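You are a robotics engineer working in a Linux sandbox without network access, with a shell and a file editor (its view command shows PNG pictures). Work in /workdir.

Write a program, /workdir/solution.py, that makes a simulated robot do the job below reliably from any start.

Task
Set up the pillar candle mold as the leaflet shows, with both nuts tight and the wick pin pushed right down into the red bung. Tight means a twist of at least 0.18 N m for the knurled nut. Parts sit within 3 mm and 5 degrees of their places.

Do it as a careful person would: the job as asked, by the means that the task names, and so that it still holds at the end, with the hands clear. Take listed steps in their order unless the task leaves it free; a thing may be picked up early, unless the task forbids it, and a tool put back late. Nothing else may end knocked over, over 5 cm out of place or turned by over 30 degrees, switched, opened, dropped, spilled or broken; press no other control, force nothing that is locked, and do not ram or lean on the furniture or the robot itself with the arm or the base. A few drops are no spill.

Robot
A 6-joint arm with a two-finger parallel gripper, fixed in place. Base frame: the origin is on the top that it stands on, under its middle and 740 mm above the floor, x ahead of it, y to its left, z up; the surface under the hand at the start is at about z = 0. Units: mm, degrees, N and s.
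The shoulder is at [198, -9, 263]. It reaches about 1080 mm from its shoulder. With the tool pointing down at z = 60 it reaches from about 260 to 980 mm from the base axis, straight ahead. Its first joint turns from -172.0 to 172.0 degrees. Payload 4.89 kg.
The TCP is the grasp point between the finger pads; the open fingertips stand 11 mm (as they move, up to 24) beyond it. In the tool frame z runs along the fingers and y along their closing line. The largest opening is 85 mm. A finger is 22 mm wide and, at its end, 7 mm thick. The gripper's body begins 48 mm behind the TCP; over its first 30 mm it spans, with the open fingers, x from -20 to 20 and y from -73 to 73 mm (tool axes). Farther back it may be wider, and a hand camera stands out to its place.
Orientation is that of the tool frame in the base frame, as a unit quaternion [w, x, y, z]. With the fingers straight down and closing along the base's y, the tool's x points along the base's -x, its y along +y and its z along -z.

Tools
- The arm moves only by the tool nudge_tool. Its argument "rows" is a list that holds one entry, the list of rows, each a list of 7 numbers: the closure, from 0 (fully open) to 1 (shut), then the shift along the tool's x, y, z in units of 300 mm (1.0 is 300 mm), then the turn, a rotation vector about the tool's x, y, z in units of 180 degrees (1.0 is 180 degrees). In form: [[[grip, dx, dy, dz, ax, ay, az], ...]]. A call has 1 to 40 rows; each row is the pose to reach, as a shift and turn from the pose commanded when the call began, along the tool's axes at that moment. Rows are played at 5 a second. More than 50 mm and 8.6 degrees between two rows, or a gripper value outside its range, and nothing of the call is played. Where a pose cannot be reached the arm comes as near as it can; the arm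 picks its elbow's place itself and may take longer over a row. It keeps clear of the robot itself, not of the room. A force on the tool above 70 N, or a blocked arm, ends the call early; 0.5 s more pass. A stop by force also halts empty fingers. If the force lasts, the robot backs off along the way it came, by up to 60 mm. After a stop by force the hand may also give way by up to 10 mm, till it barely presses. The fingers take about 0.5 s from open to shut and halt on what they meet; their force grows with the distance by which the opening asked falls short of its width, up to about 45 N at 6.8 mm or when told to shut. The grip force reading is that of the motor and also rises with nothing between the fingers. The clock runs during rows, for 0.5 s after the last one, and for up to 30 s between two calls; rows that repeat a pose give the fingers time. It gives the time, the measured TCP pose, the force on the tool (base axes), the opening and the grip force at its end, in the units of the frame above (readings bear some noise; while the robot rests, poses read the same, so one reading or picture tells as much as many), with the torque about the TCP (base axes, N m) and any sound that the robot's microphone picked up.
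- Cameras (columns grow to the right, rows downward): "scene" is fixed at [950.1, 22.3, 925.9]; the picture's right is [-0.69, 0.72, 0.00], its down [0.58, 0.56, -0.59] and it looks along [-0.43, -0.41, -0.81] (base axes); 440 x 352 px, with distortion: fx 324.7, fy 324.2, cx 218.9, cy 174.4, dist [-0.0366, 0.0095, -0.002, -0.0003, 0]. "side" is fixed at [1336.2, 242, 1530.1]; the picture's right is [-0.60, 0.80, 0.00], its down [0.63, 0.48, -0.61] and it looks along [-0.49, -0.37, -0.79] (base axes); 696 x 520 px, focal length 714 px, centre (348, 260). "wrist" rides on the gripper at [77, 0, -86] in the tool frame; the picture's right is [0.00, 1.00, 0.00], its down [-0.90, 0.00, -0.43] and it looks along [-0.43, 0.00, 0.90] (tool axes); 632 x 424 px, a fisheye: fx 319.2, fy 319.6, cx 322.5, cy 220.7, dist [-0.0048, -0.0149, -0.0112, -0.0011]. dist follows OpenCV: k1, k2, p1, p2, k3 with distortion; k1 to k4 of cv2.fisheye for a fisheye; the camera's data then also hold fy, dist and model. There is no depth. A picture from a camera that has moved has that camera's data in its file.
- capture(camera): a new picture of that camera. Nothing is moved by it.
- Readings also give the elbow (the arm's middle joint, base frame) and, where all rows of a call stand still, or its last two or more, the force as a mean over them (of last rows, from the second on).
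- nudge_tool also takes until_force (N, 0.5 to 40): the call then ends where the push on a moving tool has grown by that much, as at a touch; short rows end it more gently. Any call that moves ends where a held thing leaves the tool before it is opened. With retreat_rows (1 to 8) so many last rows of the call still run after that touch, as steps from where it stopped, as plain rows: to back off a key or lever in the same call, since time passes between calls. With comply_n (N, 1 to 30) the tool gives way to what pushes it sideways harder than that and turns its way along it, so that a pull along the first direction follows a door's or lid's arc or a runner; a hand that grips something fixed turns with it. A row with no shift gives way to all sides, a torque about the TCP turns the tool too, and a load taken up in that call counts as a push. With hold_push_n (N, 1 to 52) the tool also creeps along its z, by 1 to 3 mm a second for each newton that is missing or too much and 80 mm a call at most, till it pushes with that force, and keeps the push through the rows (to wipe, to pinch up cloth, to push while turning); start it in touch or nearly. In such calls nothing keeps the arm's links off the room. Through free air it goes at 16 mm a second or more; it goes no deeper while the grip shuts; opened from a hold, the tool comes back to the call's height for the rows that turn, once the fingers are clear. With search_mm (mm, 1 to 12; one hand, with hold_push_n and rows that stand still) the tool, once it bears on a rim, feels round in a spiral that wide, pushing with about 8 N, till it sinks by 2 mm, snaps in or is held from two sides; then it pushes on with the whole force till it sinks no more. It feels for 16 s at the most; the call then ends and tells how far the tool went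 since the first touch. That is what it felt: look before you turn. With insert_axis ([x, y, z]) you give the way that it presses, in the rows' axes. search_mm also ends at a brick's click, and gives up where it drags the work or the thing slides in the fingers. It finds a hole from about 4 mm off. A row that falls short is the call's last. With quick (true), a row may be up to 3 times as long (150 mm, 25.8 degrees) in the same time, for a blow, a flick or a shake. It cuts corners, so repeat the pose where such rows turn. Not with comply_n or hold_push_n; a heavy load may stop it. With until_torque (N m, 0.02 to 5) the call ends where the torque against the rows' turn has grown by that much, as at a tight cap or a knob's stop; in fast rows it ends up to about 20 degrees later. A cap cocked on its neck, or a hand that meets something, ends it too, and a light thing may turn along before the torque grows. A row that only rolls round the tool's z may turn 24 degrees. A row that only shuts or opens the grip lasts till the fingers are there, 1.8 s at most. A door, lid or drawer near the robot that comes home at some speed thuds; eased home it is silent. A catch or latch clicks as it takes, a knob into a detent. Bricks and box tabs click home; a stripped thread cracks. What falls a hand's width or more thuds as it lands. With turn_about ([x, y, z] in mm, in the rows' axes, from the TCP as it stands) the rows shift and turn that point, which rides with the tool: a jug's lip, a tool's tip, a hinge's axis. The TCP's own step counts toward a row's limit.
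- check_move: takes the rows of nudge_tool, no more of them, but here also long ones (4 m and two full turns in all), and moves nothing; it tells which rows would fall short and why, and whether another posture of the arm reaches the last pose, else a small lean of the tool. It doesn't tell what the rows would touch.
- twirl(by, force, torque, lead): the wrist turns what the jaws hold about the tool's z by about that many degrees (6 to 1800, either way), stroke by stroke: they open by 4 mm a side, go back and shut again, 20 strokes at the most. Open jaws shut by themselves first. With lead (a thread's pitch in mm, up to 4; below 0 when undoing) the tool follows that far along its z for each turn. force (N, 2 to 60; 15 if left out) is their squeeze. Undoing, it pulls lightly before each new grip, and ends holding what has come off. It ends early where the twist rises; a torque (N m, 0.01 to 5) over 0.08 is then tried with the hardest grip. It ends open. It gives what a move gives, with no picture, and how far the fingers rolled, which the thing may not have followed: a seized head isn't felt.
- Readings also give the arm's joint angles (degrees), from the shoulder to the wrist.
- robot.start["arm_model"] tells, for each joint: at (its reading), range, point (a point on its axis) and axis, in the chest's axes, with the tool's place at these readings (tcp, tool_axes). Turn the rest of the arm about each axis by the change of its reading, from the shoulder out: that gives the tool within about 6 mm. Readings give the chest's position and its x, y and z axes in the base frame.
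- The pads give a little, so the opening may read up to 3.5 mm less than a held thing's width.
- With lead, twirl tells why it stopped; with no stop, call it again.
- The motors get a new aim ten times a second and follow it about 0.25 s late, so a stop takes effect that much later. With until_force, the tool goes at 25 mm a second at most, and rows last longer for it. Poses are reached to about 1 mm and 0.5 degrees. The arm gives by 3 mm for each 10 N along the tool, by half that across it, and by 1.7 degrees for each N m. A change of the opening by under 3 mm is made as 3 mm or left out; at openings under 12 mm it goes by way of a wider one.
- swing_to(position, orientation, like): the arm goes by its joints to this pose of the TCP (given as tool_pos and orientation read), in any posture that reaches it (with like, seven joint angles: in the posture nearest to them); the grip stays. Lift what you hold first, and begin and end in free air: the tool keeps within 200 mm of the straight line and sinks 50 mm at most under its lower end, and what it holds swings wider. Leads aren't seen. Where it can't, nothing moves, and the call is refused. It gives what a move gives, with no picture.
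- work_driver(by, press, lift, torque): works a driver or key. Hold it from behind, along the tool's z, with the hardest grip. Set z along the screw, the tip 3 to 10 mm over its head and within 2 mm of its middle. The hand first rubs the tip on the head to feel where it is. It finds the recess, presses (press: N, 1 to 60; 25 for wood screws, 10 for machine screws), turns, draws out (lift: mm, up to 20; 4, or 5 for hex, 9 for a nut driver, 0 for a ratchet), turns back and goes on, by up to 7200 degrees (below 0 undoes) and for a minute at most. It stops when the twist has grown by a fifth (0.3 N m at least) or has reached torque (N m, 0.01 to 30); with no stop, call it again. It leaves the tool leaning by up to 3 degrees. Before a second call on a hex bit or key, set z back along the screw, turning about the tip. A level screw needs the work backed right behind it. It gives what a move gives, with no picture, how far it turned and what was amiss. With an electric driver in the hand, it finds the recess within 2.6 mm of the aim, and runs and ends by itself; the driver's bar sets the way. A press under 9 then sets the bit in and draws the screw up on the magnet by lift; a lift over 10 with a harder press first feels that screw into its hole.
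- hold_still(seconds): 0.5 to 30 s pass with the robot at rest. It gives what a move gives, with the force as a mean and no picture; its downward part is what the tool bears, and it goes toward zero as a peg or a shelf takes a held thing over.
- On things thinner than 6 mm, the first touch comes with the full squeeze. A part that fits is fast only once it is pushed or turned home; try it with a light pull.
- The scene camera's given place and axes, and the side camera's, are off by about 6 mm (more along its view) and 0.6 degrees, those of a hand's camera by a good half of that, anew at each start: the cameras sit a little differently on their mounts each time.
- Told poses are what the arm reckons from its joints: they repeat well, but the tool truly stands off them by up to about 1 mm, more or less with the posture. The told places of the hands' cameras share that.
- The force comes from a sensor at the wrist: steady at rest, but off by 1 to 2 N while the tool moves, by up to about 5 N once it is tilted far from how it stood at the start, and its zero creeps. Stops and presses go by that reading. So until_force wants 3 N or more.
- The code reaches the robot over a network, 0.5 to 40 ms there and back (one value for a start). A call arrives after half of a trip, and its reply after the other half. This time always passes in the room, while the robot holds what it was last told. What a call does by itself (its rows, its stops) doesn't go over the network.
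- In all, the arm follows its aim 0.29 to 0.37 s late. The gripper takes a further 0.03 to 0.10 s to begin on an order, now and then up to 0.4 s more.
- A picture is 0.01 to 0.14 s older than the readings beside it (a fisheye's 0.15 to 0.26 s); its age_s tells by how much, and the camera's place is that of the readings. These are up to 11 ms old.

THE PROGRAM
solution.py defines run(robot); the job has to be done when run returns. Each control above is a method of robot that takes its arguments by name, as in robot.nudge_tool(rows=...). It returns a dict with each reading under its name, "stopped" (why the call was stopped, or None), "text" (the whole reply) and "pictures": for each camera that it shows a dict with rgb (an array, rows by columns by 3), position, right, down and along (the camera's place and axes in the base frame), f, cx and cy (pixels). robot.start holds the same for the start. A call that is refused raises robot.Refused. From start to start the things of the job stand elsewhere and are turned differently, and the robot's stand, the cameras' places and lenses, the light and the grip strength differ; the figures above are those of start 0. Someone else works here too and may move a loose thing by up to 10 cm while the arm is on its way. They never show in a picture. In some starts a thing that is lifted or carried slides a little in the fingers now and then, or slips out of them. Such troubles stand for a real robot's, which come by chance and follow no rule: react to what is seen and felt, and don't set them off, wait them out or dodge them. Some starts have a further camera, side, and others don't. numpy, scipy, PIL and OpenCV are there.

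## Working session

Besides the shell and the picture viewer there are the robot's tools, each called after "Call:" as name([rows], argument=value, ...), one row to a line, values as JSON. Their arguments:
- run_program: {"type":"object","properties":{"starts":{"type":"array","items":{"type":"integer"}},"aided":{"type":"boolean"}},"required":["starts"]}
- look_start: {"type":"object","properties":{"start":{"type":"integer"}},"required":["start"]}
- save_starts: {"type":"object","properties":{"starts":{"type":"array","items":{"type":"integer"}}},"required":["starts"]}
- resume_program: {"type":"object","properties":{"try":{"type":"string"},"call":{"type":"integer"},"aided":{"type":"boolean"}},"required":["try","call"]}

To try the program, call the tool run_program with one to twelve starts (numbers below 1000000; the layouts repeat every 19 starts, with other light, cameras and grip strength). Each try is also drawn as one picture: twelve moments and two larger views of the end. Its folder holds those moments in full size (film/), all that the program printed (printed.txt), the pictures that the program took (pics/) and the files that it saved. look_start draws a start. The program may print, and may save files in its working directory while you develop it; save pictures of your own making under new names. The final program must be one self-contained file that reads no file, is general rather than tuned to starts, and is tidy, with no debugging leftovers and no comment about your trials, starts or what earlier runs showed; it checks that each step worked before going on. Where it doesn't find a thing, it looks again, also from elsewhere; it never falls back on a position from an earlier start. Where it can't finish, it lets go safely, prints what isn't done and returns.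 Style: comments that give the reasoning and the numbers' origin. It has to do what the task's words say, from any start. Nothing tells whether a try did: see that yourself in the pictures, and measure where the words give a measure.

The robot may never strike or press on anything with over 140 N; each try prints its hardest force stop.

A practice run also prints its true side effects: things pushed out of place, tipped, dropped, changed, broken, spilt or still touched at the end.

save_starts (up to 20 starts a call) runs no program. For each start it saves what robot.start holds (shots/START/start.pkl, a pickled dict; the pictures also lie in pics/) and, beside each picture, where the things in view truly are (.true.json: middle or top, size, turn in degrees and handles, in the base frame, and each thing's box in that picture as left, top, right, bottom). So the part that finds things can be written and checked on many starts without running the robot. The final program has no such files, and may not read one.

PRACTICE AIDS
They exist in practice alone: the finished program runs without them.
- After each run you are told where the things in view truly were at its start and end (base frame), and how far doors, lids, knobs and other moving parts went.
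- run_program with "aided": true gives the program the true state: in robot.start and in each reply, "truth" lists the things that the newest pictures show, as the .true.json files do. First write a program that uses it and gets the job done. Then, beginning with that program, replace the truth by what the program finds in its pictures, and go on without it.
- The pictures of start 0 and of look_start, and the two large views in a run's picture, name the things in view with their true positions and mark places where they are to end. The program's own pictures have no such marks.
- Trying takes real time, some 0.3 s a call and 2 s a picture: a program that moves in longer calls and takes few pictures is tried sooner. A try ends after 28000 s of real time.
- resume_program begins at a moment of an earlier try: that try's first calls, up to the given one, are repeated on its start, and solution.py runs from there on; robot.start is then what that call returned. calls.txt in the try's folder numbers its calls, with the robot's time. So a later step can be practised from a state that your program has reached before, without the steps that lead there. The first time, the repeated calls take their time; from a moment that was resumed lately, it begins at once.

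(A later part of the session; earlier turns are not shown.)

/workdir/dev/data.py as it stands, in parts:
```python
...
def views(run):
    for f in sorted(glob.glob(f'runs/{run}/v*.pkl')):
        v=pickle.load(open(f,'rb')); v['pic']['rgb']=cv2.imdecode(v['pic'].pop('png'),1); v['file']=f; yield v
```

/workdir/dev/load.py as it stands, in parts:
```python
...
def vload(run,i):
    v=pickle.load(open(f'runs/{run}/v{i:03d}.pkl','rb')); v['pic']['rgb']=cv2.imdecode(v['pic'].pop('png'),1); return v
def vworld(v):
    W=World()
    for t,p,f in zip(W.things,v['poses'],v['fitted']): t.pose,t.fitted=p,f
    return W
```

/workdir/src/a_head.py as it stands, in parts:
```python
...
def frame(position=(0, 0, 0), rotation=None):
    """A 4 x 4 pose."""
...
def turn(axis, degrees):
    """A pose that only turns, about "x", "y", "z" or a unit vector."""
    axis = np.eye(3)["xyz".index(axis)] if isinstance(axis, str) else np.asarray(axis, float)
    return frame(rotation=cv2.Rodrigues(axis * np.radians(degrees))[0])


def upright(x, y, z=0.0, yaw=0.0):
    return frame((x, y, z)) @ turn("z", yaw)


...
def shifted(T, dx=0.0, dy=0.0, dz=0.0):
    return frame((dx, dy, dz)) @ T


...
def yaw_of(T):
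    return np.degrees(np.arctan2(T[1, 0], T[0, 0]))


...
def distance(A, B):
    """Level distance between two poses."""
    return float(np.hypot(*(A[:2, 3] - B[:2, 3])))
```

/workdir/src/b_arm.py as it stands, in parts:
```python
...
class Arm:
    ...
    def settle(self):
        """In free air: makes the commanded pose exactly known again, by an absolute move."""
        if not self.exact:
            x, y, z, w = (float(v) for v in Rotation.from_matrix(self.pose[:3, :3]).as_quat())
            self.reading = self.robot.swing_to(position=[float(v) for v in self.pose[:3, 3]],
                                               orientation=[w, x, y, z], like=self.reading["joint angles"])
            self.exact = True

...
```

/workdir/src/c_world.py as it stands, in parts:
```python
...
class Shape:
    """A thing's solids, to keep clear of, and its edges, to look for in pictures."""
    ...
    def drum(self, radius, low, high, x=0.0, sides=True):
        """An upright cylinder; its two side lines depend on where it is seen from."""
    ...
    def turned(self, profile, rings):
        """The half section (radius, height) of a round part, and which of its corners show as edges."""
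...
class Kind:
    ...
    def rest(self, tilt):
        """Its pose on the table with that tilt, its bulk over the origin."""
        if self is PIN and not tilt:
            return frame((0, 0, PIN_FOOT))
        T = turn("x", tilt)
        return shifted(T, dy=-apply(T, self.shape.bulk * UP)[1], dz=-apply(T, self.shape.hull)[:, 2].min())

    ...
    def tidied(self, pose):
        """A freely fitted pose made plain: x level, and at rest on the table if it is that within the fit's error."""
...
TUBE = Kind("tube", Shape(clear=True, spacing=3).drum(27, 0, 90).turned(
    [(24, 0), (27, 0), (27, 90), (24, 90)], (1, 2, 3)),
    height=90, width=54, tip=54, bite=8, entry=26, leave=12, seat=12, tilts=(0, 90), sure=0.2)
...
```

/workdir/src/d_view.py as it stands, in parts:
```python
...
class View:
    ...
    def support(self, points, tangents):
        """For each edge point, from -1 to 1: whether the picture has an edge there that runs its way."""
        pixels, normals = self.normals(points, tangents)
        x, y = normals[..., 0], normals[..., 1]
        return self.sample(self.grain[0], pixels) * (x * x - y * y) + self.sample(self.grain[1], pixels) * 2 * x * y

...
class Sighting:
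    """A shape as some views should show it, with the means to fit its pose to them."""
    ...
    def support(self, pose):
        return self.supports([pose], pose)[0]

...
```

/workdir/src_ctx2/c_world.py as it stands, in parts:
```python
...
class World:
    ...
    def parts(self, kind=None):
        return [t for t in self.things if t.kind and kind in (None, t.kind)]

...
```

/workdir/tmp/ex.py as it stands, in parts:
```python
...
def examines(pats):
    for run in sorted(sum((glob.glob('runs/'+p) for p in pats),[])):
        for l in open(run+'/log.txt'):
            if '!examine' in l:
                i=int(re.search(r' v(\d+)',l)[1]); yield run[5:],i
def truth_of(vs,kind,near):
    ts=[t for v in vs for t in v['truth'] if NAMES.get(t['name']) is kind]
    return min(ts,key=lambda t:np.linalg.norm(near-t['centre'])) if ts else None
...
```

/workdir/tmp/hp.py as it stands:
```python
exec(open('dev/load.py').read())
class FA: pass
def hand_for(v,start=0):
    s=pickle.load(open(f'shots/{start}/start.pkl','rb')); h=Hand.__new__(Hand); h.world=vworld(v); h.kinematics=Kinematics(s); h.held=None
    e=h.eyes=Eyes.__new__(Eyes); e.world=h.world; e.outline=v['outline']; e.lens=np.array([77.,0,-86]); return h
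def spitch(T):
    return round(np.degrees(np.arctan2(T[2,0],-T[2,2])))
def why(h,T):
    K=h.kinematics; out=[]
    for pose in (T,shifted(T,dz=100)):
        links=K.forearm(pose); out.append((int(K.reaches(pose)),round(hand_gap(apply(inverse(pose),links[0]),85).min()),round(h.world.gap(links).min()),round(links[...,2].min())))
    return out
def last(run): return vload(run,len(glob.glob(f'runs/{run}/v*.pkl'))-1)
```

View /workdir/tmp/a.png

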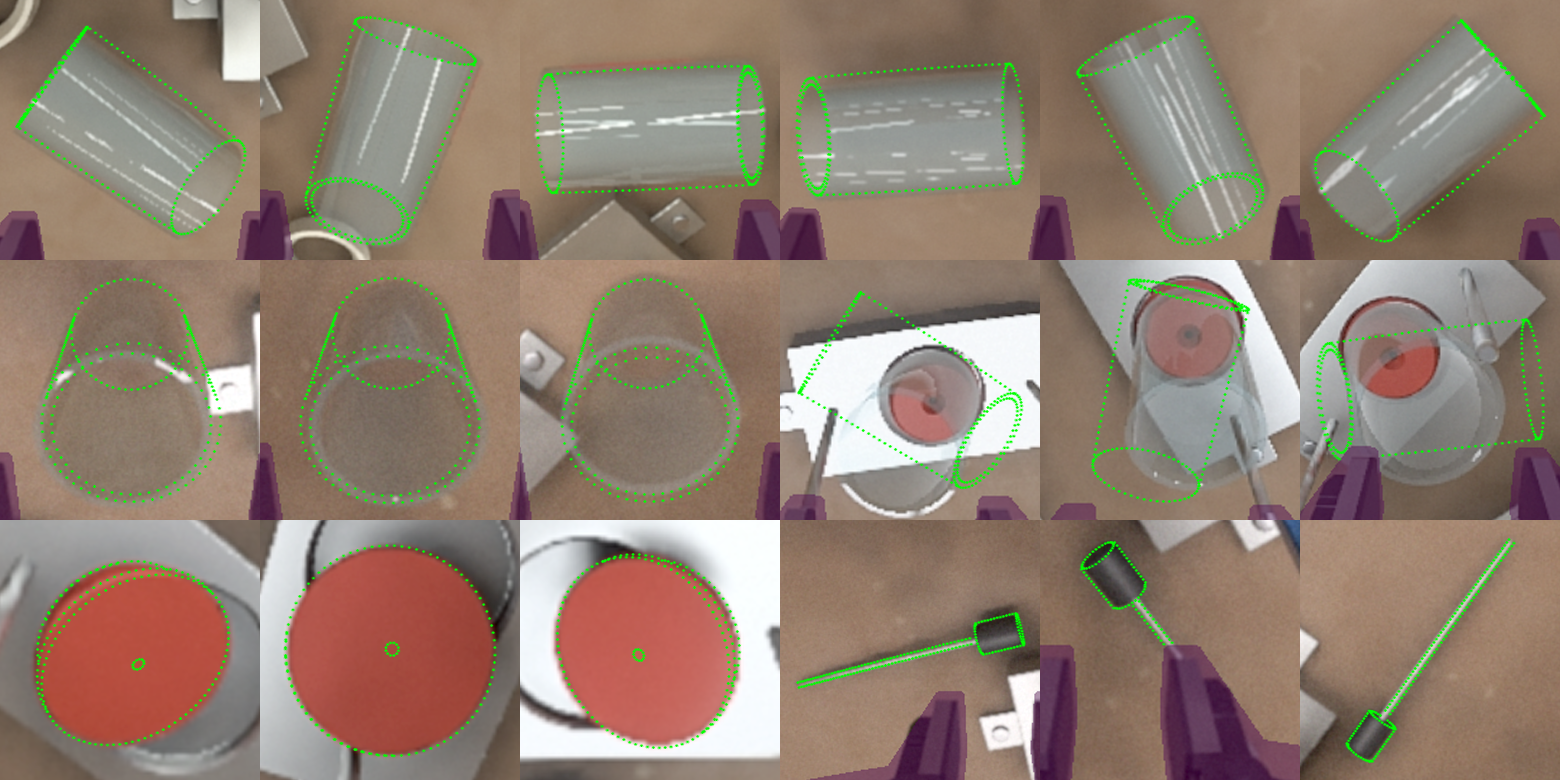

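```bash
cd /workdir; cat > tmp/tb.py <<'E'
import sys; sys.argv=sys.argv[:1]
exec(open('tmp/ex.py').read())
prof=[(24, 0), (27, 0), (27, 90), (24, 90)]
def mk(rings,drums):
    s=Shape(clear=True,spacing=3).drum(27,0,90).turned(prof,rings); s.drums=[(r,0,90,0.) for r in drums]; return s
V_={'cur':mk((1,2,3),(27,)),'4r':mk((0,1,2,3),(27,)),'4r+2d':mk((0,1,2,3),(27,24)),'4r+in':mk((0,1,2,3),(24,)),'0,2,3+in':mk((0,2,3),(24,)),'4r':mk((0,1,2,3),())}
def tp(t,ref):
    if t['tilt']%180<10 or t['tilt']%180>170: return upright(*t['centre'][:2])
    return upright(*t['centre'][:2],0,yaw_of(ref))@TUBE.rest(90)
cases={'lying':[],'up3':[],'follow':[]}
for run,i in examines(['022*','024*']):
    vs=[vload(run,k) for k in range(i-2,i+1)]
    if vs[-1]['part']!=1: continue
    t=truth_of(vs,TUBE,np.zeros(3))
    if not t or t['tilt'] not in(0,90,180): continue
    ws=[vv(v) for v in vs]; nxt=vload(run,i+1); cases['lying' if t['tilt']==90 else 'up3'].append((ws,vworld(vs[-1]),tp(t,nxt['poses'][5]@turn('z',0) if t['tilt']!=90 else TUBE.tidied(nxt['poses'][5]))))
for run in sorted(glob.glob('runs/020*')):
    for v in views(run[5:]):
        if v['tag']=='fit/fetch' and v['part']==1:
            t=truth_of([v],TUBE,np.zeros(3))
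            if t and t['tilt']==0 and t['centre'][2]<46: cases['follow'].append(([vv(v)],vworld(v),tp(t,None)))
rng=np.random.default_rng(0)
for nm,sh in V_.items():
    row=[]
    for c,L in cases.items():
        r=[]
        for ws,W,T in L:
            S=Sighting(sh,ws,W,[W.parts[1]])
            for k in range(2):
                p=S.settle(shifted(T,*rng.uniform(-4,4,2)),6,6*(c=='lying')); r.append((distance(p@frame((0,0,45)),T@frame((0,0,45))),S.support(p)))
        r=np.array(r); row.append(f"{c}{len(L)} e{np.median(r[:,0]):.1f}/{r[:,0].max():.1f} s{np.median(r[:,1]):.2f}/{r[:,1].min():.2f}")
    print(nm,*row,sep=' | ')
E
python3 tmp/tb.py
```

```text
Traceback (most recent call last):
  File "/workdir/tmp/tb.py", line 16, in <module>
    ws=[vv(v) for v in vs]; nxt=vload(run,i+1); cases['lying' if t['tilt']==90 else 'up3'].append((ws,vworld(vs[-1]),tp(t,nxt['poses'][5]@turn('z',0) if t['tilt']!=90 else TUBE.tidied(nxt['poses'][5]))))
                                                                                                                          ~~~~~~~~~~~~~~~^~~~~~~~~~~~
ValueError: matmul: Input operand 0 does not have enough dimensions (has 0, gufunc core with signature (n?,k),(k,m?)->(n?,m?) requires 1)
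```

```bash
cd /workdir; ls; ls src dev tmp; wc -l src/*.py; cat dev/build.sh
```

```text
dev
pics
runs
shots
solution.py
src
src_ctx2
src_ctx3
start0
tmp
dev:
build.sh
collect.py
data.py
ed.py
geo.py
lib0.py
load.py
mont.py
probe.py
sab.py
sabsum.py
spy.py
summ.py
truth_eyes.py

src:
a_head.py
b_arm.py
c_world.py
d_view.py
e_eyes.py
f_hand.py
g_steps.py

tmp:
a.png
b.png
cal.py
cal0.pkl
cal100.pkl
cal120.pkl
cal140.pkl
cal160.pkl
cal180.pkl
cal20.pkl
cal200.pkl
cal220.pkl
cal240.pkl
cal260.pkl
cal280.pkl
cal300.pkl
cal320.pkl
cal340.pkl
cal360.pkl
cal40.pkl
cal60.pkl
cal80.pkl
det.py
det2.py
ex.py
exv.py
fo.py
hp.py
ih.py
m1.py
m2.py
m3.py
m4.py
m_scene.png
m_side.png
m_side2.png
m_wrist.png
m_wrist2.png
prof.py
tb.py
v1.py
v2.py
v3.py
v4.py
x1.py
   85 src/a_head.py
  206 src/b_arm.py
  319 src/c_world.py
  375 src/d_view.py
  161 src/e_eyes.py
  385 src/f_hand.py
  153 src/g_steps.py
 1684 total
#!/bin/sh
# build.sh [extra dev files...]
cd /workdir && cat src/[a-z]_*.py "$@" > solution.py && python3 -m pyflakes solution.py 2>/dev/null | head; python3 -c "import ast;ast.parse(open('/workdir/solution.py').read())"
```

```bash
cd /workdir; cat src/a_head.py src/b_arm.py src/c_world.py
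```

```text
import contextlib
import itertools
from dataclasses import dataclass
from functools import cached_property, lru_cache, reduce

import cv2
import numpy as np
from scipy import ndimage
from scipy.spatial import ConvexHull
from scipy.spatial.transform import Rotation

UP = np.array([0.0, 0.0, 1.0])


class Trouble(Exception):
    """A step cannot be finished; the message says what is amiss."""


# ---------------------------------------------------------------- frames

def frame(position=(0, 0, 0), rotation=None):
    """A 4 x 4 pose."""
    T = np.eye(4)
    T[:len(position), 3] = position
    if rotation is not None:
        T[:3, :3] = rotation
    return T


def turn(axis, degrees):
    """A pose that only turns, about "x", "y", "z" or a unit vector."""
    axis = np.eye(3)["xyz".index(axis)] if isinstance(axis, str) else np.asarray(axis, float)
    return frame(rotation=cv2.Rodrigues(axis * np.radians(degrees))[0])


def upright(x, y, z=0.0, yaw=0.0):
    return frame((x, y, z)) @ turn("z", yaw)


def hanging(position, yaw, pitch=0.0):
    """Tool pose with the fingers down and the camera's side toward yaw.

    A positive pitch swings the fingertips toward the camera's side."""
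    return frame(position) @ turn("z", yaw) @ turn("x", 180) @ turn("y", pitch)


def shifted(T, dx=0.0, dy=0.0, dz=0.0):
    return frame((dx, dy, dz)) @ T


def at_height(T, z):
    return shifted(T, dz=z - T[2, 3])


def apply(T, points):
    points = np.asarray(points, float)
    return (points.reshape(-1, 3) @ T[:3, :3].T + T[:3, 3]).reshape(points.shape)


def inverse(T):
    return frame(-T[:3, :3].T @ T[:3, 3], T[:3, :3].T)


def rotvec(T):
    return Rotation.from_matrix(T[:3, :3]).as_rotvec(degrees=True)


def yaw_of(T):
    return np.degrees(np.arctan2(T[1, 0], T[0, 0]))


def lean_of(T):
    """Angle between a pose's z and the vertical."""
    return np.degrees(np.arccos(np.clip(T[2, 2], -1, 1)))


def wrap(degrees):
    return (degrees + 180.0) % 360.0 - 180.0


def distance(A, B):
    """Level distance between two poses."""
    return float(np.hypot(*(A[:2, 3] - B[:2, 3])))


# ---------------------------------------------------------------- the arm

MAX_OPENING = 85.0


def fingertip(opening):
    """How far the fingertips stand beyond the TCP.

    The fingers swing on 57 mm links: 11 mm when open, 24 mm when shut."""
    return np.sqrt(57.0 ** 2 - (opening / 2 - 5.3) ** 2) - 32.5


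class Kinematics:
    """Reach checks with the joint axes that the robot tells at the start."""

    def __init__(self, start):
        model = start["arm_model"]
        chest = frame(start["chest position"], np.array(start["chest axes"], float).T)
        self.used = [i for i, axis in enumerate(model["axis"]) if np.any(axis)]
        self.home = np.array(model["at"], float)[self.used]
        self.range = np.array(model["range"], float)[self.used]
        self.points = apply(chest, np.array(model["point"])[self.used])
        axes = np.array(model["axis"], float)[self.used] @ chest[:3, :3].T
        self.axes = axes / np.linalg.norm(axes, axis=1, keepdims=True)
        self.tool = measured_pose(start)
        self.foot = self.points[0, :2]

    def forward(self, joints):
        """The tool's pose, and a point and a direction for each joint."""
        T, points, axes = np.eye(4), [], []
        for point, axis, angle in zip(self.points, self.axes, joints - self.home):
            points.append(apply(T, point))
            axes.append(T[:3, :3] @ axis)
            R = turn(axis, angle)
            R[:3, 3] = point - R[:3, :3] @ point
            T = T @ R
        return T @ self.tool, np.array(points), np.array(axes)

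    def bearing(self, T):
        return np.degrees(np.arctan2(T[1, 3] - self.foot[1], T[0, 3] - self.foot[0]))

    def nearest(self, T):
        """Joint angles for T in the starting posture, and whether they get there."""
        joints = self.home.copy()
        swing = wrap(self.bearing(T) - self.bearing(self.tool))
        joints[0] += swing
        joints[-1] += swing - yaw_of(T) + yaw_of(self.tool)
        for _ in range(30):
            now, points, axes = self.forward(joints)
            # A turn of one radian counts as 300 mm, about the wrist's length.
            error = np.r_[T[:3, 3] - now[:3, 3], 300 * np.radians(rotvec(T @ inverse(now)))]
            if np.abs(error).max() < 0.2:
                break
            J = np.c_[np.cross(axes, now[:3, 3] - points), 300 * axes].T
            step = np.degrees(np.linalg.solve(J.T @ J + 20 * np.eye(6), J.T @ error))
            joints += step * min(1.0, 20 / np.abs(step).max())
        joints[-1] = wrap(joints[-1])
        return joints, np.abs(error).max() < 0.2

    def roll(self, T):
        """The last joint's angle at T."""
        return self.nearest(T)[0][-1]

    def reaches(self, T):
        joints, there = self.nearest(T)
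        # Small steps get jerky within 14 degrees of a stretched elbow and 20 of a stretched wrist.
        low, high = self.range[:, 0] + [3, 3, 12, 3, 3, 6], self.range[:, 1] - [3, 3, 3, 3, 3, 6]
        return there and bool(np.all((joints > low) & (joints < high))) and 20 < abs(joints[4]) < 160

    def forearm(self, T):
        """Points along the middle of each link from the elbow to the back of the wrist, at T."""
        corners = self.forward(self.nearest(T)[0])[1][2:]
        corners[-1] = T[:3, 3] + T[:3, 2] * ((corners[-2] - T[:3, 3]) @ T[:3, 2])
        return np.linspace(corners[:-1], corners[1:], 8, axis=1)


def measured_pose(reading):
    w, x, y, z = reading["orientation"]
    return frame(reading["tool_pos"], Rotation.from_quat([x, y, z, w]).as_matrix())


class Arm:
    """Moves to poses in the base frame.

    Rows are relative to the commanded pose, which is not reported, so it is
    tracked here. The measured pose scatters round it by about 0.6 mm and only
    stands in for it after calls that moved the tool by themselves."""

    def __init__(self, robot):
        self.robot = robot
        self.kinematics = Kinematics(robot.start)
        self.reading = robot.start
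        self.pose = measured_pose(robot.start)
        self.exact = False
        self.opening = min(robot.start["grip_width"], MAX_OPENING)

    @property
    def measured(self):
        return measured_pose(self.reading)

    @property
    def width(self):
        return self.reading["grip_width"]

    @property
    def force(self):
        return np.array(self.reading.get("mean force", self.reading["ft_force"]), float)

    @property
    def joints(self):
        return np.array(self.reading["joint angles"], float)[self.kinematics.used]

    def adopt(self, reading):
        self.reading, self.pose, self.exact = reading, measured_pose(reading), False

    def play(self, poses, **options):
        """Runs through the poses; returns why it was stopped, or None."""
        for first in range(0, len(poses), 40):
            part, begin = poses[first:first + 40], self.pose
            steps = [inverse(begin) @ T for T in part]
            rows = [[float(v) for v in (1 - self.opening / MAX_OPENING, *S[:3, 3] / 300, *rotvec(S) / 180)]
                    for S in steps]
            self.reading = self.robot.nudge_tool(rows=[rows], **options)
            stopped, miss = self.reading["stopped"], inverse(part[-1]) @ self.measured
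            short = np.linalg.norm(miss[:3, 3]) > 3 or np.linalg.norm(rotvec(miss)) > 1.5
            way = part[-1][:3, 3] - begin[:3, 3]
            if stopped and "row's line" in stopped and np.linalg.norm(way) > 0:
                gone = (self.measured[:3, 3] - begin[:3, 3]) @ way / (way @ way)
                self.pose = shifted(begin, *(gone * way))
            elif stopped or "hold_push_n" in options or (short and self.force[2] < 6):  # a loaded arm only gives
                self.adopt(self.reading)
            else:
                self.pose = part[-1]
            if stopped:
                return stopped
        return None

    def path(self, goal, step=40.0, begin=None):
        """Poses along the straight line to goal, eased at both ends.

        The turn about the vertical goes the way that the last joint's range allows."""
        begin = self.pose if begin is None else begin
        spin = wrap(yaw_of(goal) - yaw_of(begin))
        swing = wrap(self.kinematics.bearing(goal) - self.kinematics.bearing(begin))
        spin += 360 * round((self.kinematics.roll(begin) + swing - spin - self.kinematics.roll(goal)) / 360)
        way = goal[:3, 3] - begin[:3, 3]
        tilt = rotvec(inverse(turn("z", spin) @ begin) @ goal)
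        # Easing makes the middle rows 1.5 times the mean; a row may turn 8.6 degrees.
        count = int(np.ceil(1.5 * max(np.linalg.norm(way) / step, (abs(spin) + np.linalg.norm(tilt)) / 8.3, 0.1)))
        poses = []
        for u in np.arange(1, count + 1) / count:
            u = u * u * (3 - 2 * u)
            T = turn("z", spin * u) @ begin @ frame(rotation=Rotation.from_rotvec(tilt * u, degrees=True).as_matrix())
            T[:3, 3] = begin[:3, 3] + way * u
            poses.append(T)
        return poses

    def move(self, goal, step=40.0, rest=0):
        """A move through free air, with rest rows of standing still at its end."""
        return self.play(self.path(goal, step) + [goal] * rest)

    def settle(self):
        """In free air: makes the commanded pose exactly known again, by an absolute move."""
        if not self.exact:
            x, y, z, w = (float(v) for v in Rotation.from_matrix(self.pose[:3, :3]).as_quat())
            self.reading = self.robot.swing_to(position=[float(v) for v in self.pose[:3, 3]],
                                               orientation=[w, x, y, z], like=self.reading["joint angles"])
            self.exact = True

    def feel(self, z, force=4.0, step=2.0):
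        """Goes straight down toward height z; true when something was met first."""
        goal, depth = at_height(self.pose, z), self.pose[2, 3] - z
        count = max(1, int(np.ceil(abs(depth) / step)))
        poses = [shifted(goal, dz=depth * (1 - k / count)) for k in range(1, count + 1)]
        return self.play(poses, until_force=force) is not None

    def bear_down(self, force, lowest):
        """Builds up a downward force, without letting the tool sink under height lowest.

        It goes in steps of about 6 N, so that a push fit does not slam home when it gives."""
        for _ in range(25):
            x, y, z = self.force
            if z > force - 1.5 or self.measured[2, 3] < lowest:
                break
            # The arm gives by 0.3 mm for each N along the tool and by half that across it.
            # Yielding to the side force keeps the fingertips from sliding off.
            step = np.array([0.15 * x, 0.15 * y, -np.clip(0.35 * (force - z), 1, 3)])
            if self.play([shifted(self.pose, *(step * min(k, 3) / 3)) for k in range(1, 6)]):
                break

    def grope(self, reach):
        """Feels round in a spiral till what it holds sinks into a hole or onto a stud."""
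        down = [float(v) for v in -self.pose[2, :3]]
        self.play([self.pose] * 10, hold_push_n=8, insert_axis=down, search_mm=reach)

    def grip(self, opening):
        self.opening = float(np.clip(opening, 0, MAX_OPENING))
        self.play([self.pose] * 2)

    def twirl(self, degrees, torque, lead):
        """Turns the nut between the jaws; returns the angle rolled and the reason for a stop."""
        self.adopt(self.robot.twirl(by=degrees, force=20, torque=torque, lead=lead))
        self.opening = min(self.width, MAX_OPENING)
        return self.reading.get("fingers rolled", 0.0), self.reading["stopped"]


# ---------------------------------------------------------------- the things
# Sizes are in mm, measured on the parts. A thing's frame stands at the middle
# of its foot, with z up and x along its length.

def circle(radius, z, count):
    angles = np.arange(count) * 2 * np.pi / count
    return np.c_[radius * np.cos(angles), radius * np.sin(angles), np.full(count, float(z))]


def gap_of(*overs):
    """Signed distance to a solid, from how far a point lies beyond each pair of its faces."""
    return np.sqrt(sum(np.maximum(over, 0) ** 2 for over in overs)) + np.minimum(reduce(np.maximum, overs), 0)


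class Shape:
    """A thing's solids, to keep clear of, and its edges, to look for in pictures."""

    def __init__(self, clear=False, spacing=2.0):
        self.clear, self.spacing = clear, spacing
        self.points, self.tangents = np.zeros((0, 3)), np.zeros((0, 3))
        self.solids, self.blocks, self.drums = [], [], []  # distance functions, points on each solid, round sides
        self.section = None
        self.halo = None

    def add_edge(self, points, tangents):
        self.points = np.r_[self.points, points]
        self.tangents = np.r_[self.tangents, np.broadcast_to(tangents, points.shape)]

    def strung(self, a, b):
        count = max(1, int(np.linalg.norm(np.subtract(b, a)) / self.spacing))
        return np.linspace(a, b, 2 * count + 1)[1::2]

    def line(self, a, b):
        self.add_edge(self.strung(a, b), np.subtract(b, a) / np.linalg.norm(np.subtract(b, a)))
        return self

    def ring(self, radius, z, x=0.0):
        spokes = circle(1, 0, max(12, int(2 * np.pi * radius / self.spacing)))
        self.add_edge(spokes * radius + [x, 0, z], np.cross(UP, spokes))
        return self

    def drum(self, radius, low, high, x=0.0, sides=True):
        """An upright cylinder; its two side lines depend on where it is seen from."""
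        if sides:
            self.drums.append((radius, low, high, x))
        self.solids.append(lambda u, v, z: gap_of(np.sqrt((u - x) ** 2 + v * v) - radius, np.maximum(low - z, z - high)))
        levels = np.linspace(low, high, 2 + int((high - low) / 25))
        self.blocks.append(np.concatenate([circle(radius, z, 12) + [x, 0, 0] for z in levels]))
        return self

    def box(self, length, width, height, x=0.0):
        half = np.array([length, width, height]) / 2
        middle = np.array([x, 0, height / 2])
        self.solids.append(lambda u, v, z: gap_of(abs(u - x) - half[0], abs(v) - half[1], abs(z - half[2]) - half[2]))
        corners = middle + half * np.array(list(itertools.product((-1, 1), repeat=3)))
        sides = [(a, b) for a, b in itertools.combinations(corners, 2) if np.sum(a != b) == 1]
        for a, b in sides:
            self.line(a, b)
        self.blocks.append(np.concatenate([np.linspace(a, b, 2 + int(np.linalg.norm(b - a) / 20)) for a, b in sides]))
        return self

    def easel(self, length, depth, height, lean):
        """A sheet that rises from the x axis and leans back toward +y, over its base."""
        slant = np.hypot(lean, height)
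        self.solids.append(lambda u, v, z: gap_of(abs(u) - length / 2, np.maximum(-z, z - height),
                                                  np.maximum(v - depth, (z * lean - v * height) / slant)))
        corners = [(-length / 2, 0, 0), (length / 2, 0, 0), (length / 2, lean, height), (-length / 2, lean, height)]
        for a, b in zip(corners, np.roll(corners, 1, axis=0)):
            self.line(a, b)
        self.blocks.append(np.r_[self.points, [(x, depth, 0) for x in (-length / 2, length / 2)]])
        # Only the sheet has to show, and its unprinted margins tell best where it ends.
        middle = np.array([0, lean / 2, height / 2])
        self.core, self.halo = (np.concatenate([(self.points[::3] - middle) * scale + middle + [0, 2, 0] for scale in scales])
                                for scales in ((0.93, 0.75, 0.2), (1.15,)))
        return self

    def turned(self, profile, rings):
        """The half section (radius, height) of a round part, and which of its corners show as edges."""
        self.section = np.zeros((700, 160), np.uint8)  # 5 cells to the mm
        cv2.fillPoly(self.section, [np.round(5 * np.array(profile)).astype(np.int32)], 1)
        self.section = cv2.erode(self.section, np.ones((3, 3)), borderValue=0)
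        for corner in rings:
            self.ring(*profile[corner])
        return self

    def gap(self, points):
        x, y, z = np.ascontiguousarray(np.moveaxis(points, -1, 0))
        return reduce(np.minimum, (solid(x, y, z) for solid in self.solids))

    def inside(self, points):
        if self.section is None:
            return self.gap(points) < -0.2
        cells = [np.round(5 * points[..., 2]), np.round(5 * np.hypot(points[..., 0], points[..., 1]))]
        return ndimage.map_coordinates(self.section, cells, order=0) > 0

    @cached_property
    def hull(self):
        return np.concatenate(self.blocks)

    @cached_property
    def core(self):
        """Some 60 points spread through the material."""
        points = np.random.default_rng(0).uniform(self.hull.min(axis=0), self.hull.max(axis=0), (4000, 3))
        return points[self.inside(points) & (self.gap(points) < -1.6)][:60]

    @cached_property
    def bulk(self):
        return self.core.mean(axis=0)

    def beside(self, rest):
        """Points just beside the thing when it rests so."""
        if self.halo is not None:
            return apply(rest, self.halo)
        core, spokes = apply(rest, self.core), circle(1, 0, 16)
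        corners = core[(core @ spokes.T).argmax(axis=0)]
        ring = corners * [1, 1, 0] + 20 * spokes + core[:, 2].mean() * UP
        return np.r_[ring, (ring + np.roll(ring, 1, axis=0)) / 2]

    def edges(self, eye):
        """The edge points that face eye, with their tangents, in the thing's frame."""
        points, tangents = [self.points], [self.tangents]
        for radius, low, high, x in self.drums:
            toward = np.arctan2(eye[1], eye[0] - x)
            aside = np.arccos(min(1.0, radius / np.hypot(eye[1], eye[0] - x)))
            for angle in (toward - aside, toward + aside) if aside else ():
                foot = np.array([x + radius * np.cos(angle), radius * np.sin(angle), 0])
                points.append(self.strung(foot + low * UP, foot + high * UP))
                tangents.append(np.broadcast_to(UP, points[-1].shape))
        points, tangents = np.concatenate(points), np.concatenate(tangents)
        if self.clear:
            return points, tangents
        free = ~self.inside(sight_lines(points, eye)).any(axis=0)
        return points[free], tangents[free]


def sight_lines(points, eye):
    """Samples along the first 400 mm from each point toward eye, denser near the point."""
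    rays = eye - points
    lengths = np.linalg.norm(rays, axis=-1, keepdims=True)
    return points + np.minimum(np.geomspace(0.8, 400, 30)[:, None, None], lengths) * rays / lengths


PLATE_TOP = 16.0
STUD_SPAN = 56.0
STUD_TOP = 140.0
PIN_FOOT = 6.0  # in its holder

PLATE = Shape(spacing=3).box(150, 80, PLATE_TOP).ring(29.3, PLATE_TOP)
for side in (-1, 1):
    PLATE.box(22, 22, 4, 86 * side).drum(3, PLATE_TOP, STUD_TOP, STUD_SPAN * side).ring(2.8, STUD_TOP, STUD_SPAN * side)
ROD = Shape().drum(1.5, 0, 110)  # of the pin; too faint in pictures to be part of its shape
HOLDER = Shape().box(45, 45, 42)
LEAFLET = Shape(spacing=10).easel(420, 193, 265, 140)
STAND = Shape(spacing=50).box(360, 390, 110)


@dataclass(eq=False)
class Kind:
    name: str
    shape: Shape
    height: float
    width: float  # across the faces that the pads take
    tip: float    # height of the fingertips over the foot when it is held
    bite: float   # by how much the opening asked for falls short of that width
    entry: float  # height of the foot when it first meets what takes it
    leave: float  # height of the foot down to which the fingers can take it
    seat: float   # height of the foot in the finished mold
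    tilts: tuple  # how it can come to rest, as turns about its x; the first is the right way up
    sure: float   # the quality of a sighting from which it is believed

    def rest(self, tilt):
        """Its pose on the table with that tilt, its bulk over the origin."""
        if self is PIN and not tilt:
            return frame((0, 0, PIN_FOOT))
        T = turn("x", tilt)
        return shifted(T, dy=-apply(T, self.shape.bulk * UP)[1], dz=-apply(T, self.shape.hull)[:, 2].min())

    def tilt_of(self, pose):
        return min(self.tilts, key=lambda tilt: abs(tilt - lean_of(pose)))

    def tidied(self, pose):
        """A freely fitted pose made plain: x level, and at rest on the table if it is that within the fit's error."""
        if self in (TUBE, BAR) and lean_of(pose) > 90:  # these are the same either way up
            pose = pose @ frame((0, 0, self.height)) @ turn("x", 180)
        if self is not BAR:
            pose = pose @ turn("z", np.degrees(np.arctan2(-pose[2, 0], pose[2, 1])))
        middle = apply(pose, self.shape.bulk)
        for tilt in self.tilts:
            resting = upright(*middle[:2], 0, yaw_of(pose)) @ self.rest(tilt)
            if np.abs(apply(resting, self.shape.hull) - apply(pose, self.shape.hull)).max() < 3:
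                return resting
        return pose

    @property
    def rightings(self):
        """The tilts at which it may be let go, each with its height over the table; the best first."""
        if self is PIN:
            return []
        hull = self.shape.hull
        # It falls onto its foot as long as its bulk is over that; 14 degrees are kept in hand.
        steep = np.degrees(np.arctan2(hull[hull[:, 2] == 0, 1].max(), self.shape.bulk[2])) - 14
        # One that is upside down takes two turns by way of its side, or, if it can't lie so, a short drop.
        return [(0, 0), (0, 3), (steep, 3), *([(90, 3)] if 90 in self.tilts else [(steep, 20), (steep, 32)])]

    def alike(self, pose, step=10):
        """The poses that look the same as pose."""
        return [pose @ turn("z", spin) for spin in range(0, 360, 180 if self is BAR else step)]

    def aligned(self, pose, other):
        """Of the poses that look like pose, the one turned most like other."""
        return max(self.alike(pose, 1), key=lambda T: np.sum(T[:3, :3] * other[:3, :3]))


# Rigid parts are held with the fingers told to shut; the rubber and the thin plastic ones get less.
BUNG = Kind("bung", Shape().drum(28, 0, 3.5).drum(23.7, 3.5, 18).turned(
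    [(1.7, 0), (28, 0), (28, 3.5), (23.7, 3.5), (23.7, 15.5), (21.8, 18), (6.4, 18), (1.7, 13)], range(7)),
    height=18, width=47.4, tip=6, bite=9.4, entry=PLATE_TOP, leave=11.5, seat=8, tilts=(0, 180), sure=0.35)
TUBE = Kind("tube", Shape(clear=True, spacing=3).drum(27, 0, 90).turned(
    [(24, 0), (27, 0), (27, 90), (24, 90)], (1, 2, 3)),
    height=90, width=54, tip=54, bite=8, entry=26, leave=12, seat=12, tilts=(0, 90), sure=0.2)
COLLAR = Kind("collar", Shape().drum(23.5, 0, 8).drum(29.2, 8, 22).turned(
    [(20, 0), (23.5, 0), (23.5, 8), (29.2, 8), (29.2, 22), (26, 22), (20, 12.8)], range(7)),
    height=22, width=58, tip=9.5, bite=6, entry=102, leave=94, seat=94, tilts=(0, 180, 90), sure=0.3)
BAR = Kind("bar", Shape().box(138, 22, 10).ring(4, 10, -STUD_SPAN).ring(4, 10, STUD_SPAN).ring(4.3, 10),
           height=10, width=22, tip=2.5, bite=85, entry=STUD_TOP, leave=116, seat=116, tilts=(0, 90), sure=0.35)
NUT = Kind("nut", Shape(spacing=1.5).drum(8.2, 0, 6).drum(14, 6, 16).turned(
    [(4.2, 0), (8.2, 0), (8.2, 6), (14, 6), (14, 16), (3.2, 16), (3.2, 1)], range(6)),
    height=16, width=28, tip=4.5, bite=85, entry=STUD_TOP, leave=129, seat=126, tilts=(0, 180, 90, 46), sure=0.27)
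PIN = Kind("pin", Shape(spacing=1.5).drum(1.5, 0, 113, sides=False).drum(8, 113, 135).turned(
    [(0, 0), (1.5, 0), (1.5, 113), (7.4, 113.6), (8, 115), (8, 133), (7.4, 134.4), (0, 135)], (3, 6)),
    height=135, width=16, tip=110, bite=85, entry=126, leave=18.5, seat=13, tilts=(0, 86.7), sure=0.38)


@dataclass(eq=False)
class Thing:
    shape: Shape
    pose: np.ndarray      # None while it is not known
    kind: Kind = None     # for the parts of the mold
    fitted: bool = False

    def gap(self, points):
        return self.shape.gap(apply(inverse(self.pose), points))


class World:
    """What is known of the table."""

    def __init__(self):
        self.plate, self.leaflet, self.holder = (Thing(shape, None) for shape in (PLATE, LEAFLET, HOLDER))
        # The parts stand in the order of the leaflet's steps.
        self.parts = [Thing(kind.shape, None, kind) for kind in (BUNG, TUBE, COLLAR, BAR, NUT, NUT, PIN)]
        self.things = [Thing(STAND, frame((-20, -25))), self.plate, self.leaflet, self.holder, *self.parts]

    @property
    def known(self):
        return [thing for thing in self.things if thing.pose is not None]

    def on_plate(self, along, z):
        return self.plate.pose @ frame((along, 0, z))

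    def gap(self, points, ignore=()):
        """Distance from each point to the nearest thing."""
        return reduce(np.minimum, (t.gap(points) for t in self.known if t not in ignore))

    def spike_gap(self, tools, opening, ignore=()):
        """For each pose, the distance from the hand to the studs and the pin, which could pass between its points."""
        gaps = np.full(len(tools), np.inf)
        for thing in self.known:
            for radius, low, high, x in thing.shape.drums:
                if radius <= 8 and thing not in ignore:
                    spike = apply(thing.pose, np.linspace((x, 0, low), (x, 0, high), 12))
                    gaps = np.minimum(gaps, hand_gap(np.array([apply(inverse(T), spike) for T in tools]), opening).min(axis=1) - radius)
        return gaps

    def shows(self, points, eye, ignore=()):
        """Which of the points are not hidden from eye by an opaque thing."""
        clear = [t for t in self.things if t.shape.clear]
        return self.gap(sight_lines(points, eye)[6:], (*ignore, *clear)).min(axis=0) > 0


def finger_outline(opening):
    """Points on one finger, in the tool frame: its pad, then the links that carry it."""
    half, tip = opening / 2, fingertip(opening)
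    # Each row is a corner of its side view: y, z and the half width along x there.
    pad = [(half, tip - 37, 11), (half, tip, 11), (half + 7, tip, 11), (half + 9, tip - 20, 11), (half + 15, tip - 36, 11)]
    links = [(half, tip - 37, 11), (half + 15, tip - 36, 11), (half + 31, tip - 46, 14), (max(half + 33, 58), tip - 62, 18),
             (max(half + 28, 64), -66, 20), (60, -92, 20), (38, -100, 20), (8, -82, 20), (half + 4, tip - 52, 19)]
    pieces = []
    for corners in (pad, links):
        outline = np.concatenate([np.linspace(a, b, 3, endpoint=False) for a, b in zip(corners, corners[1:])] + [corners[-1:]])
        pieces.append(np.array([(x * w, y, z) for y, z, w in outline for x in (-1, -0.33, 0.33, 1)]))
    return pieces


@lru_cache(maxsize=None)
def hand_pieces(opening):
    """Points on the outside of the fingers, the camera, its plug and the wrist, in the tool frame."""
    fingers = [piece * [1, side, 1] for piece in finger_outline(opening) for side in (-1, 1)]
    camera = np.array(list(itertools.product((40, 64, 82, 100), (-15, 0, 15), (-78, -115))))
    plug = np.array(list(itertools.product((-40, -55), (-20, 0, 20), (-85, -135))))
    rings = [circle(radius, z, 16) for radius, z in ((20, -50), (38, -88), (40, -130), (45, -165), (62, -197))]
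    return [*fingers, camera, plug, np.concatenate(rings[:3]), np.concatenate(rings[2:])]


@lru_cache(maxsize=None)
def hand_hull(opening):
    return np.concatenate(hand_pieces(opening))


@lru_cache(maxsize=None)
def hand_faces(opening):
    return [np.unique(ConvexHull(piece).equations.round(4), axis=0) for piece in hand_pieces(opening)]


def hand_gap(points, opening):
    """How far points of the tool frame lie outside the hand, at the least."""
    return reduce(np.minimum, ((points @ faces[:, :3].T + faces[:, 3]).max(axis=-1) for faces in hand_faces(opening)))
```

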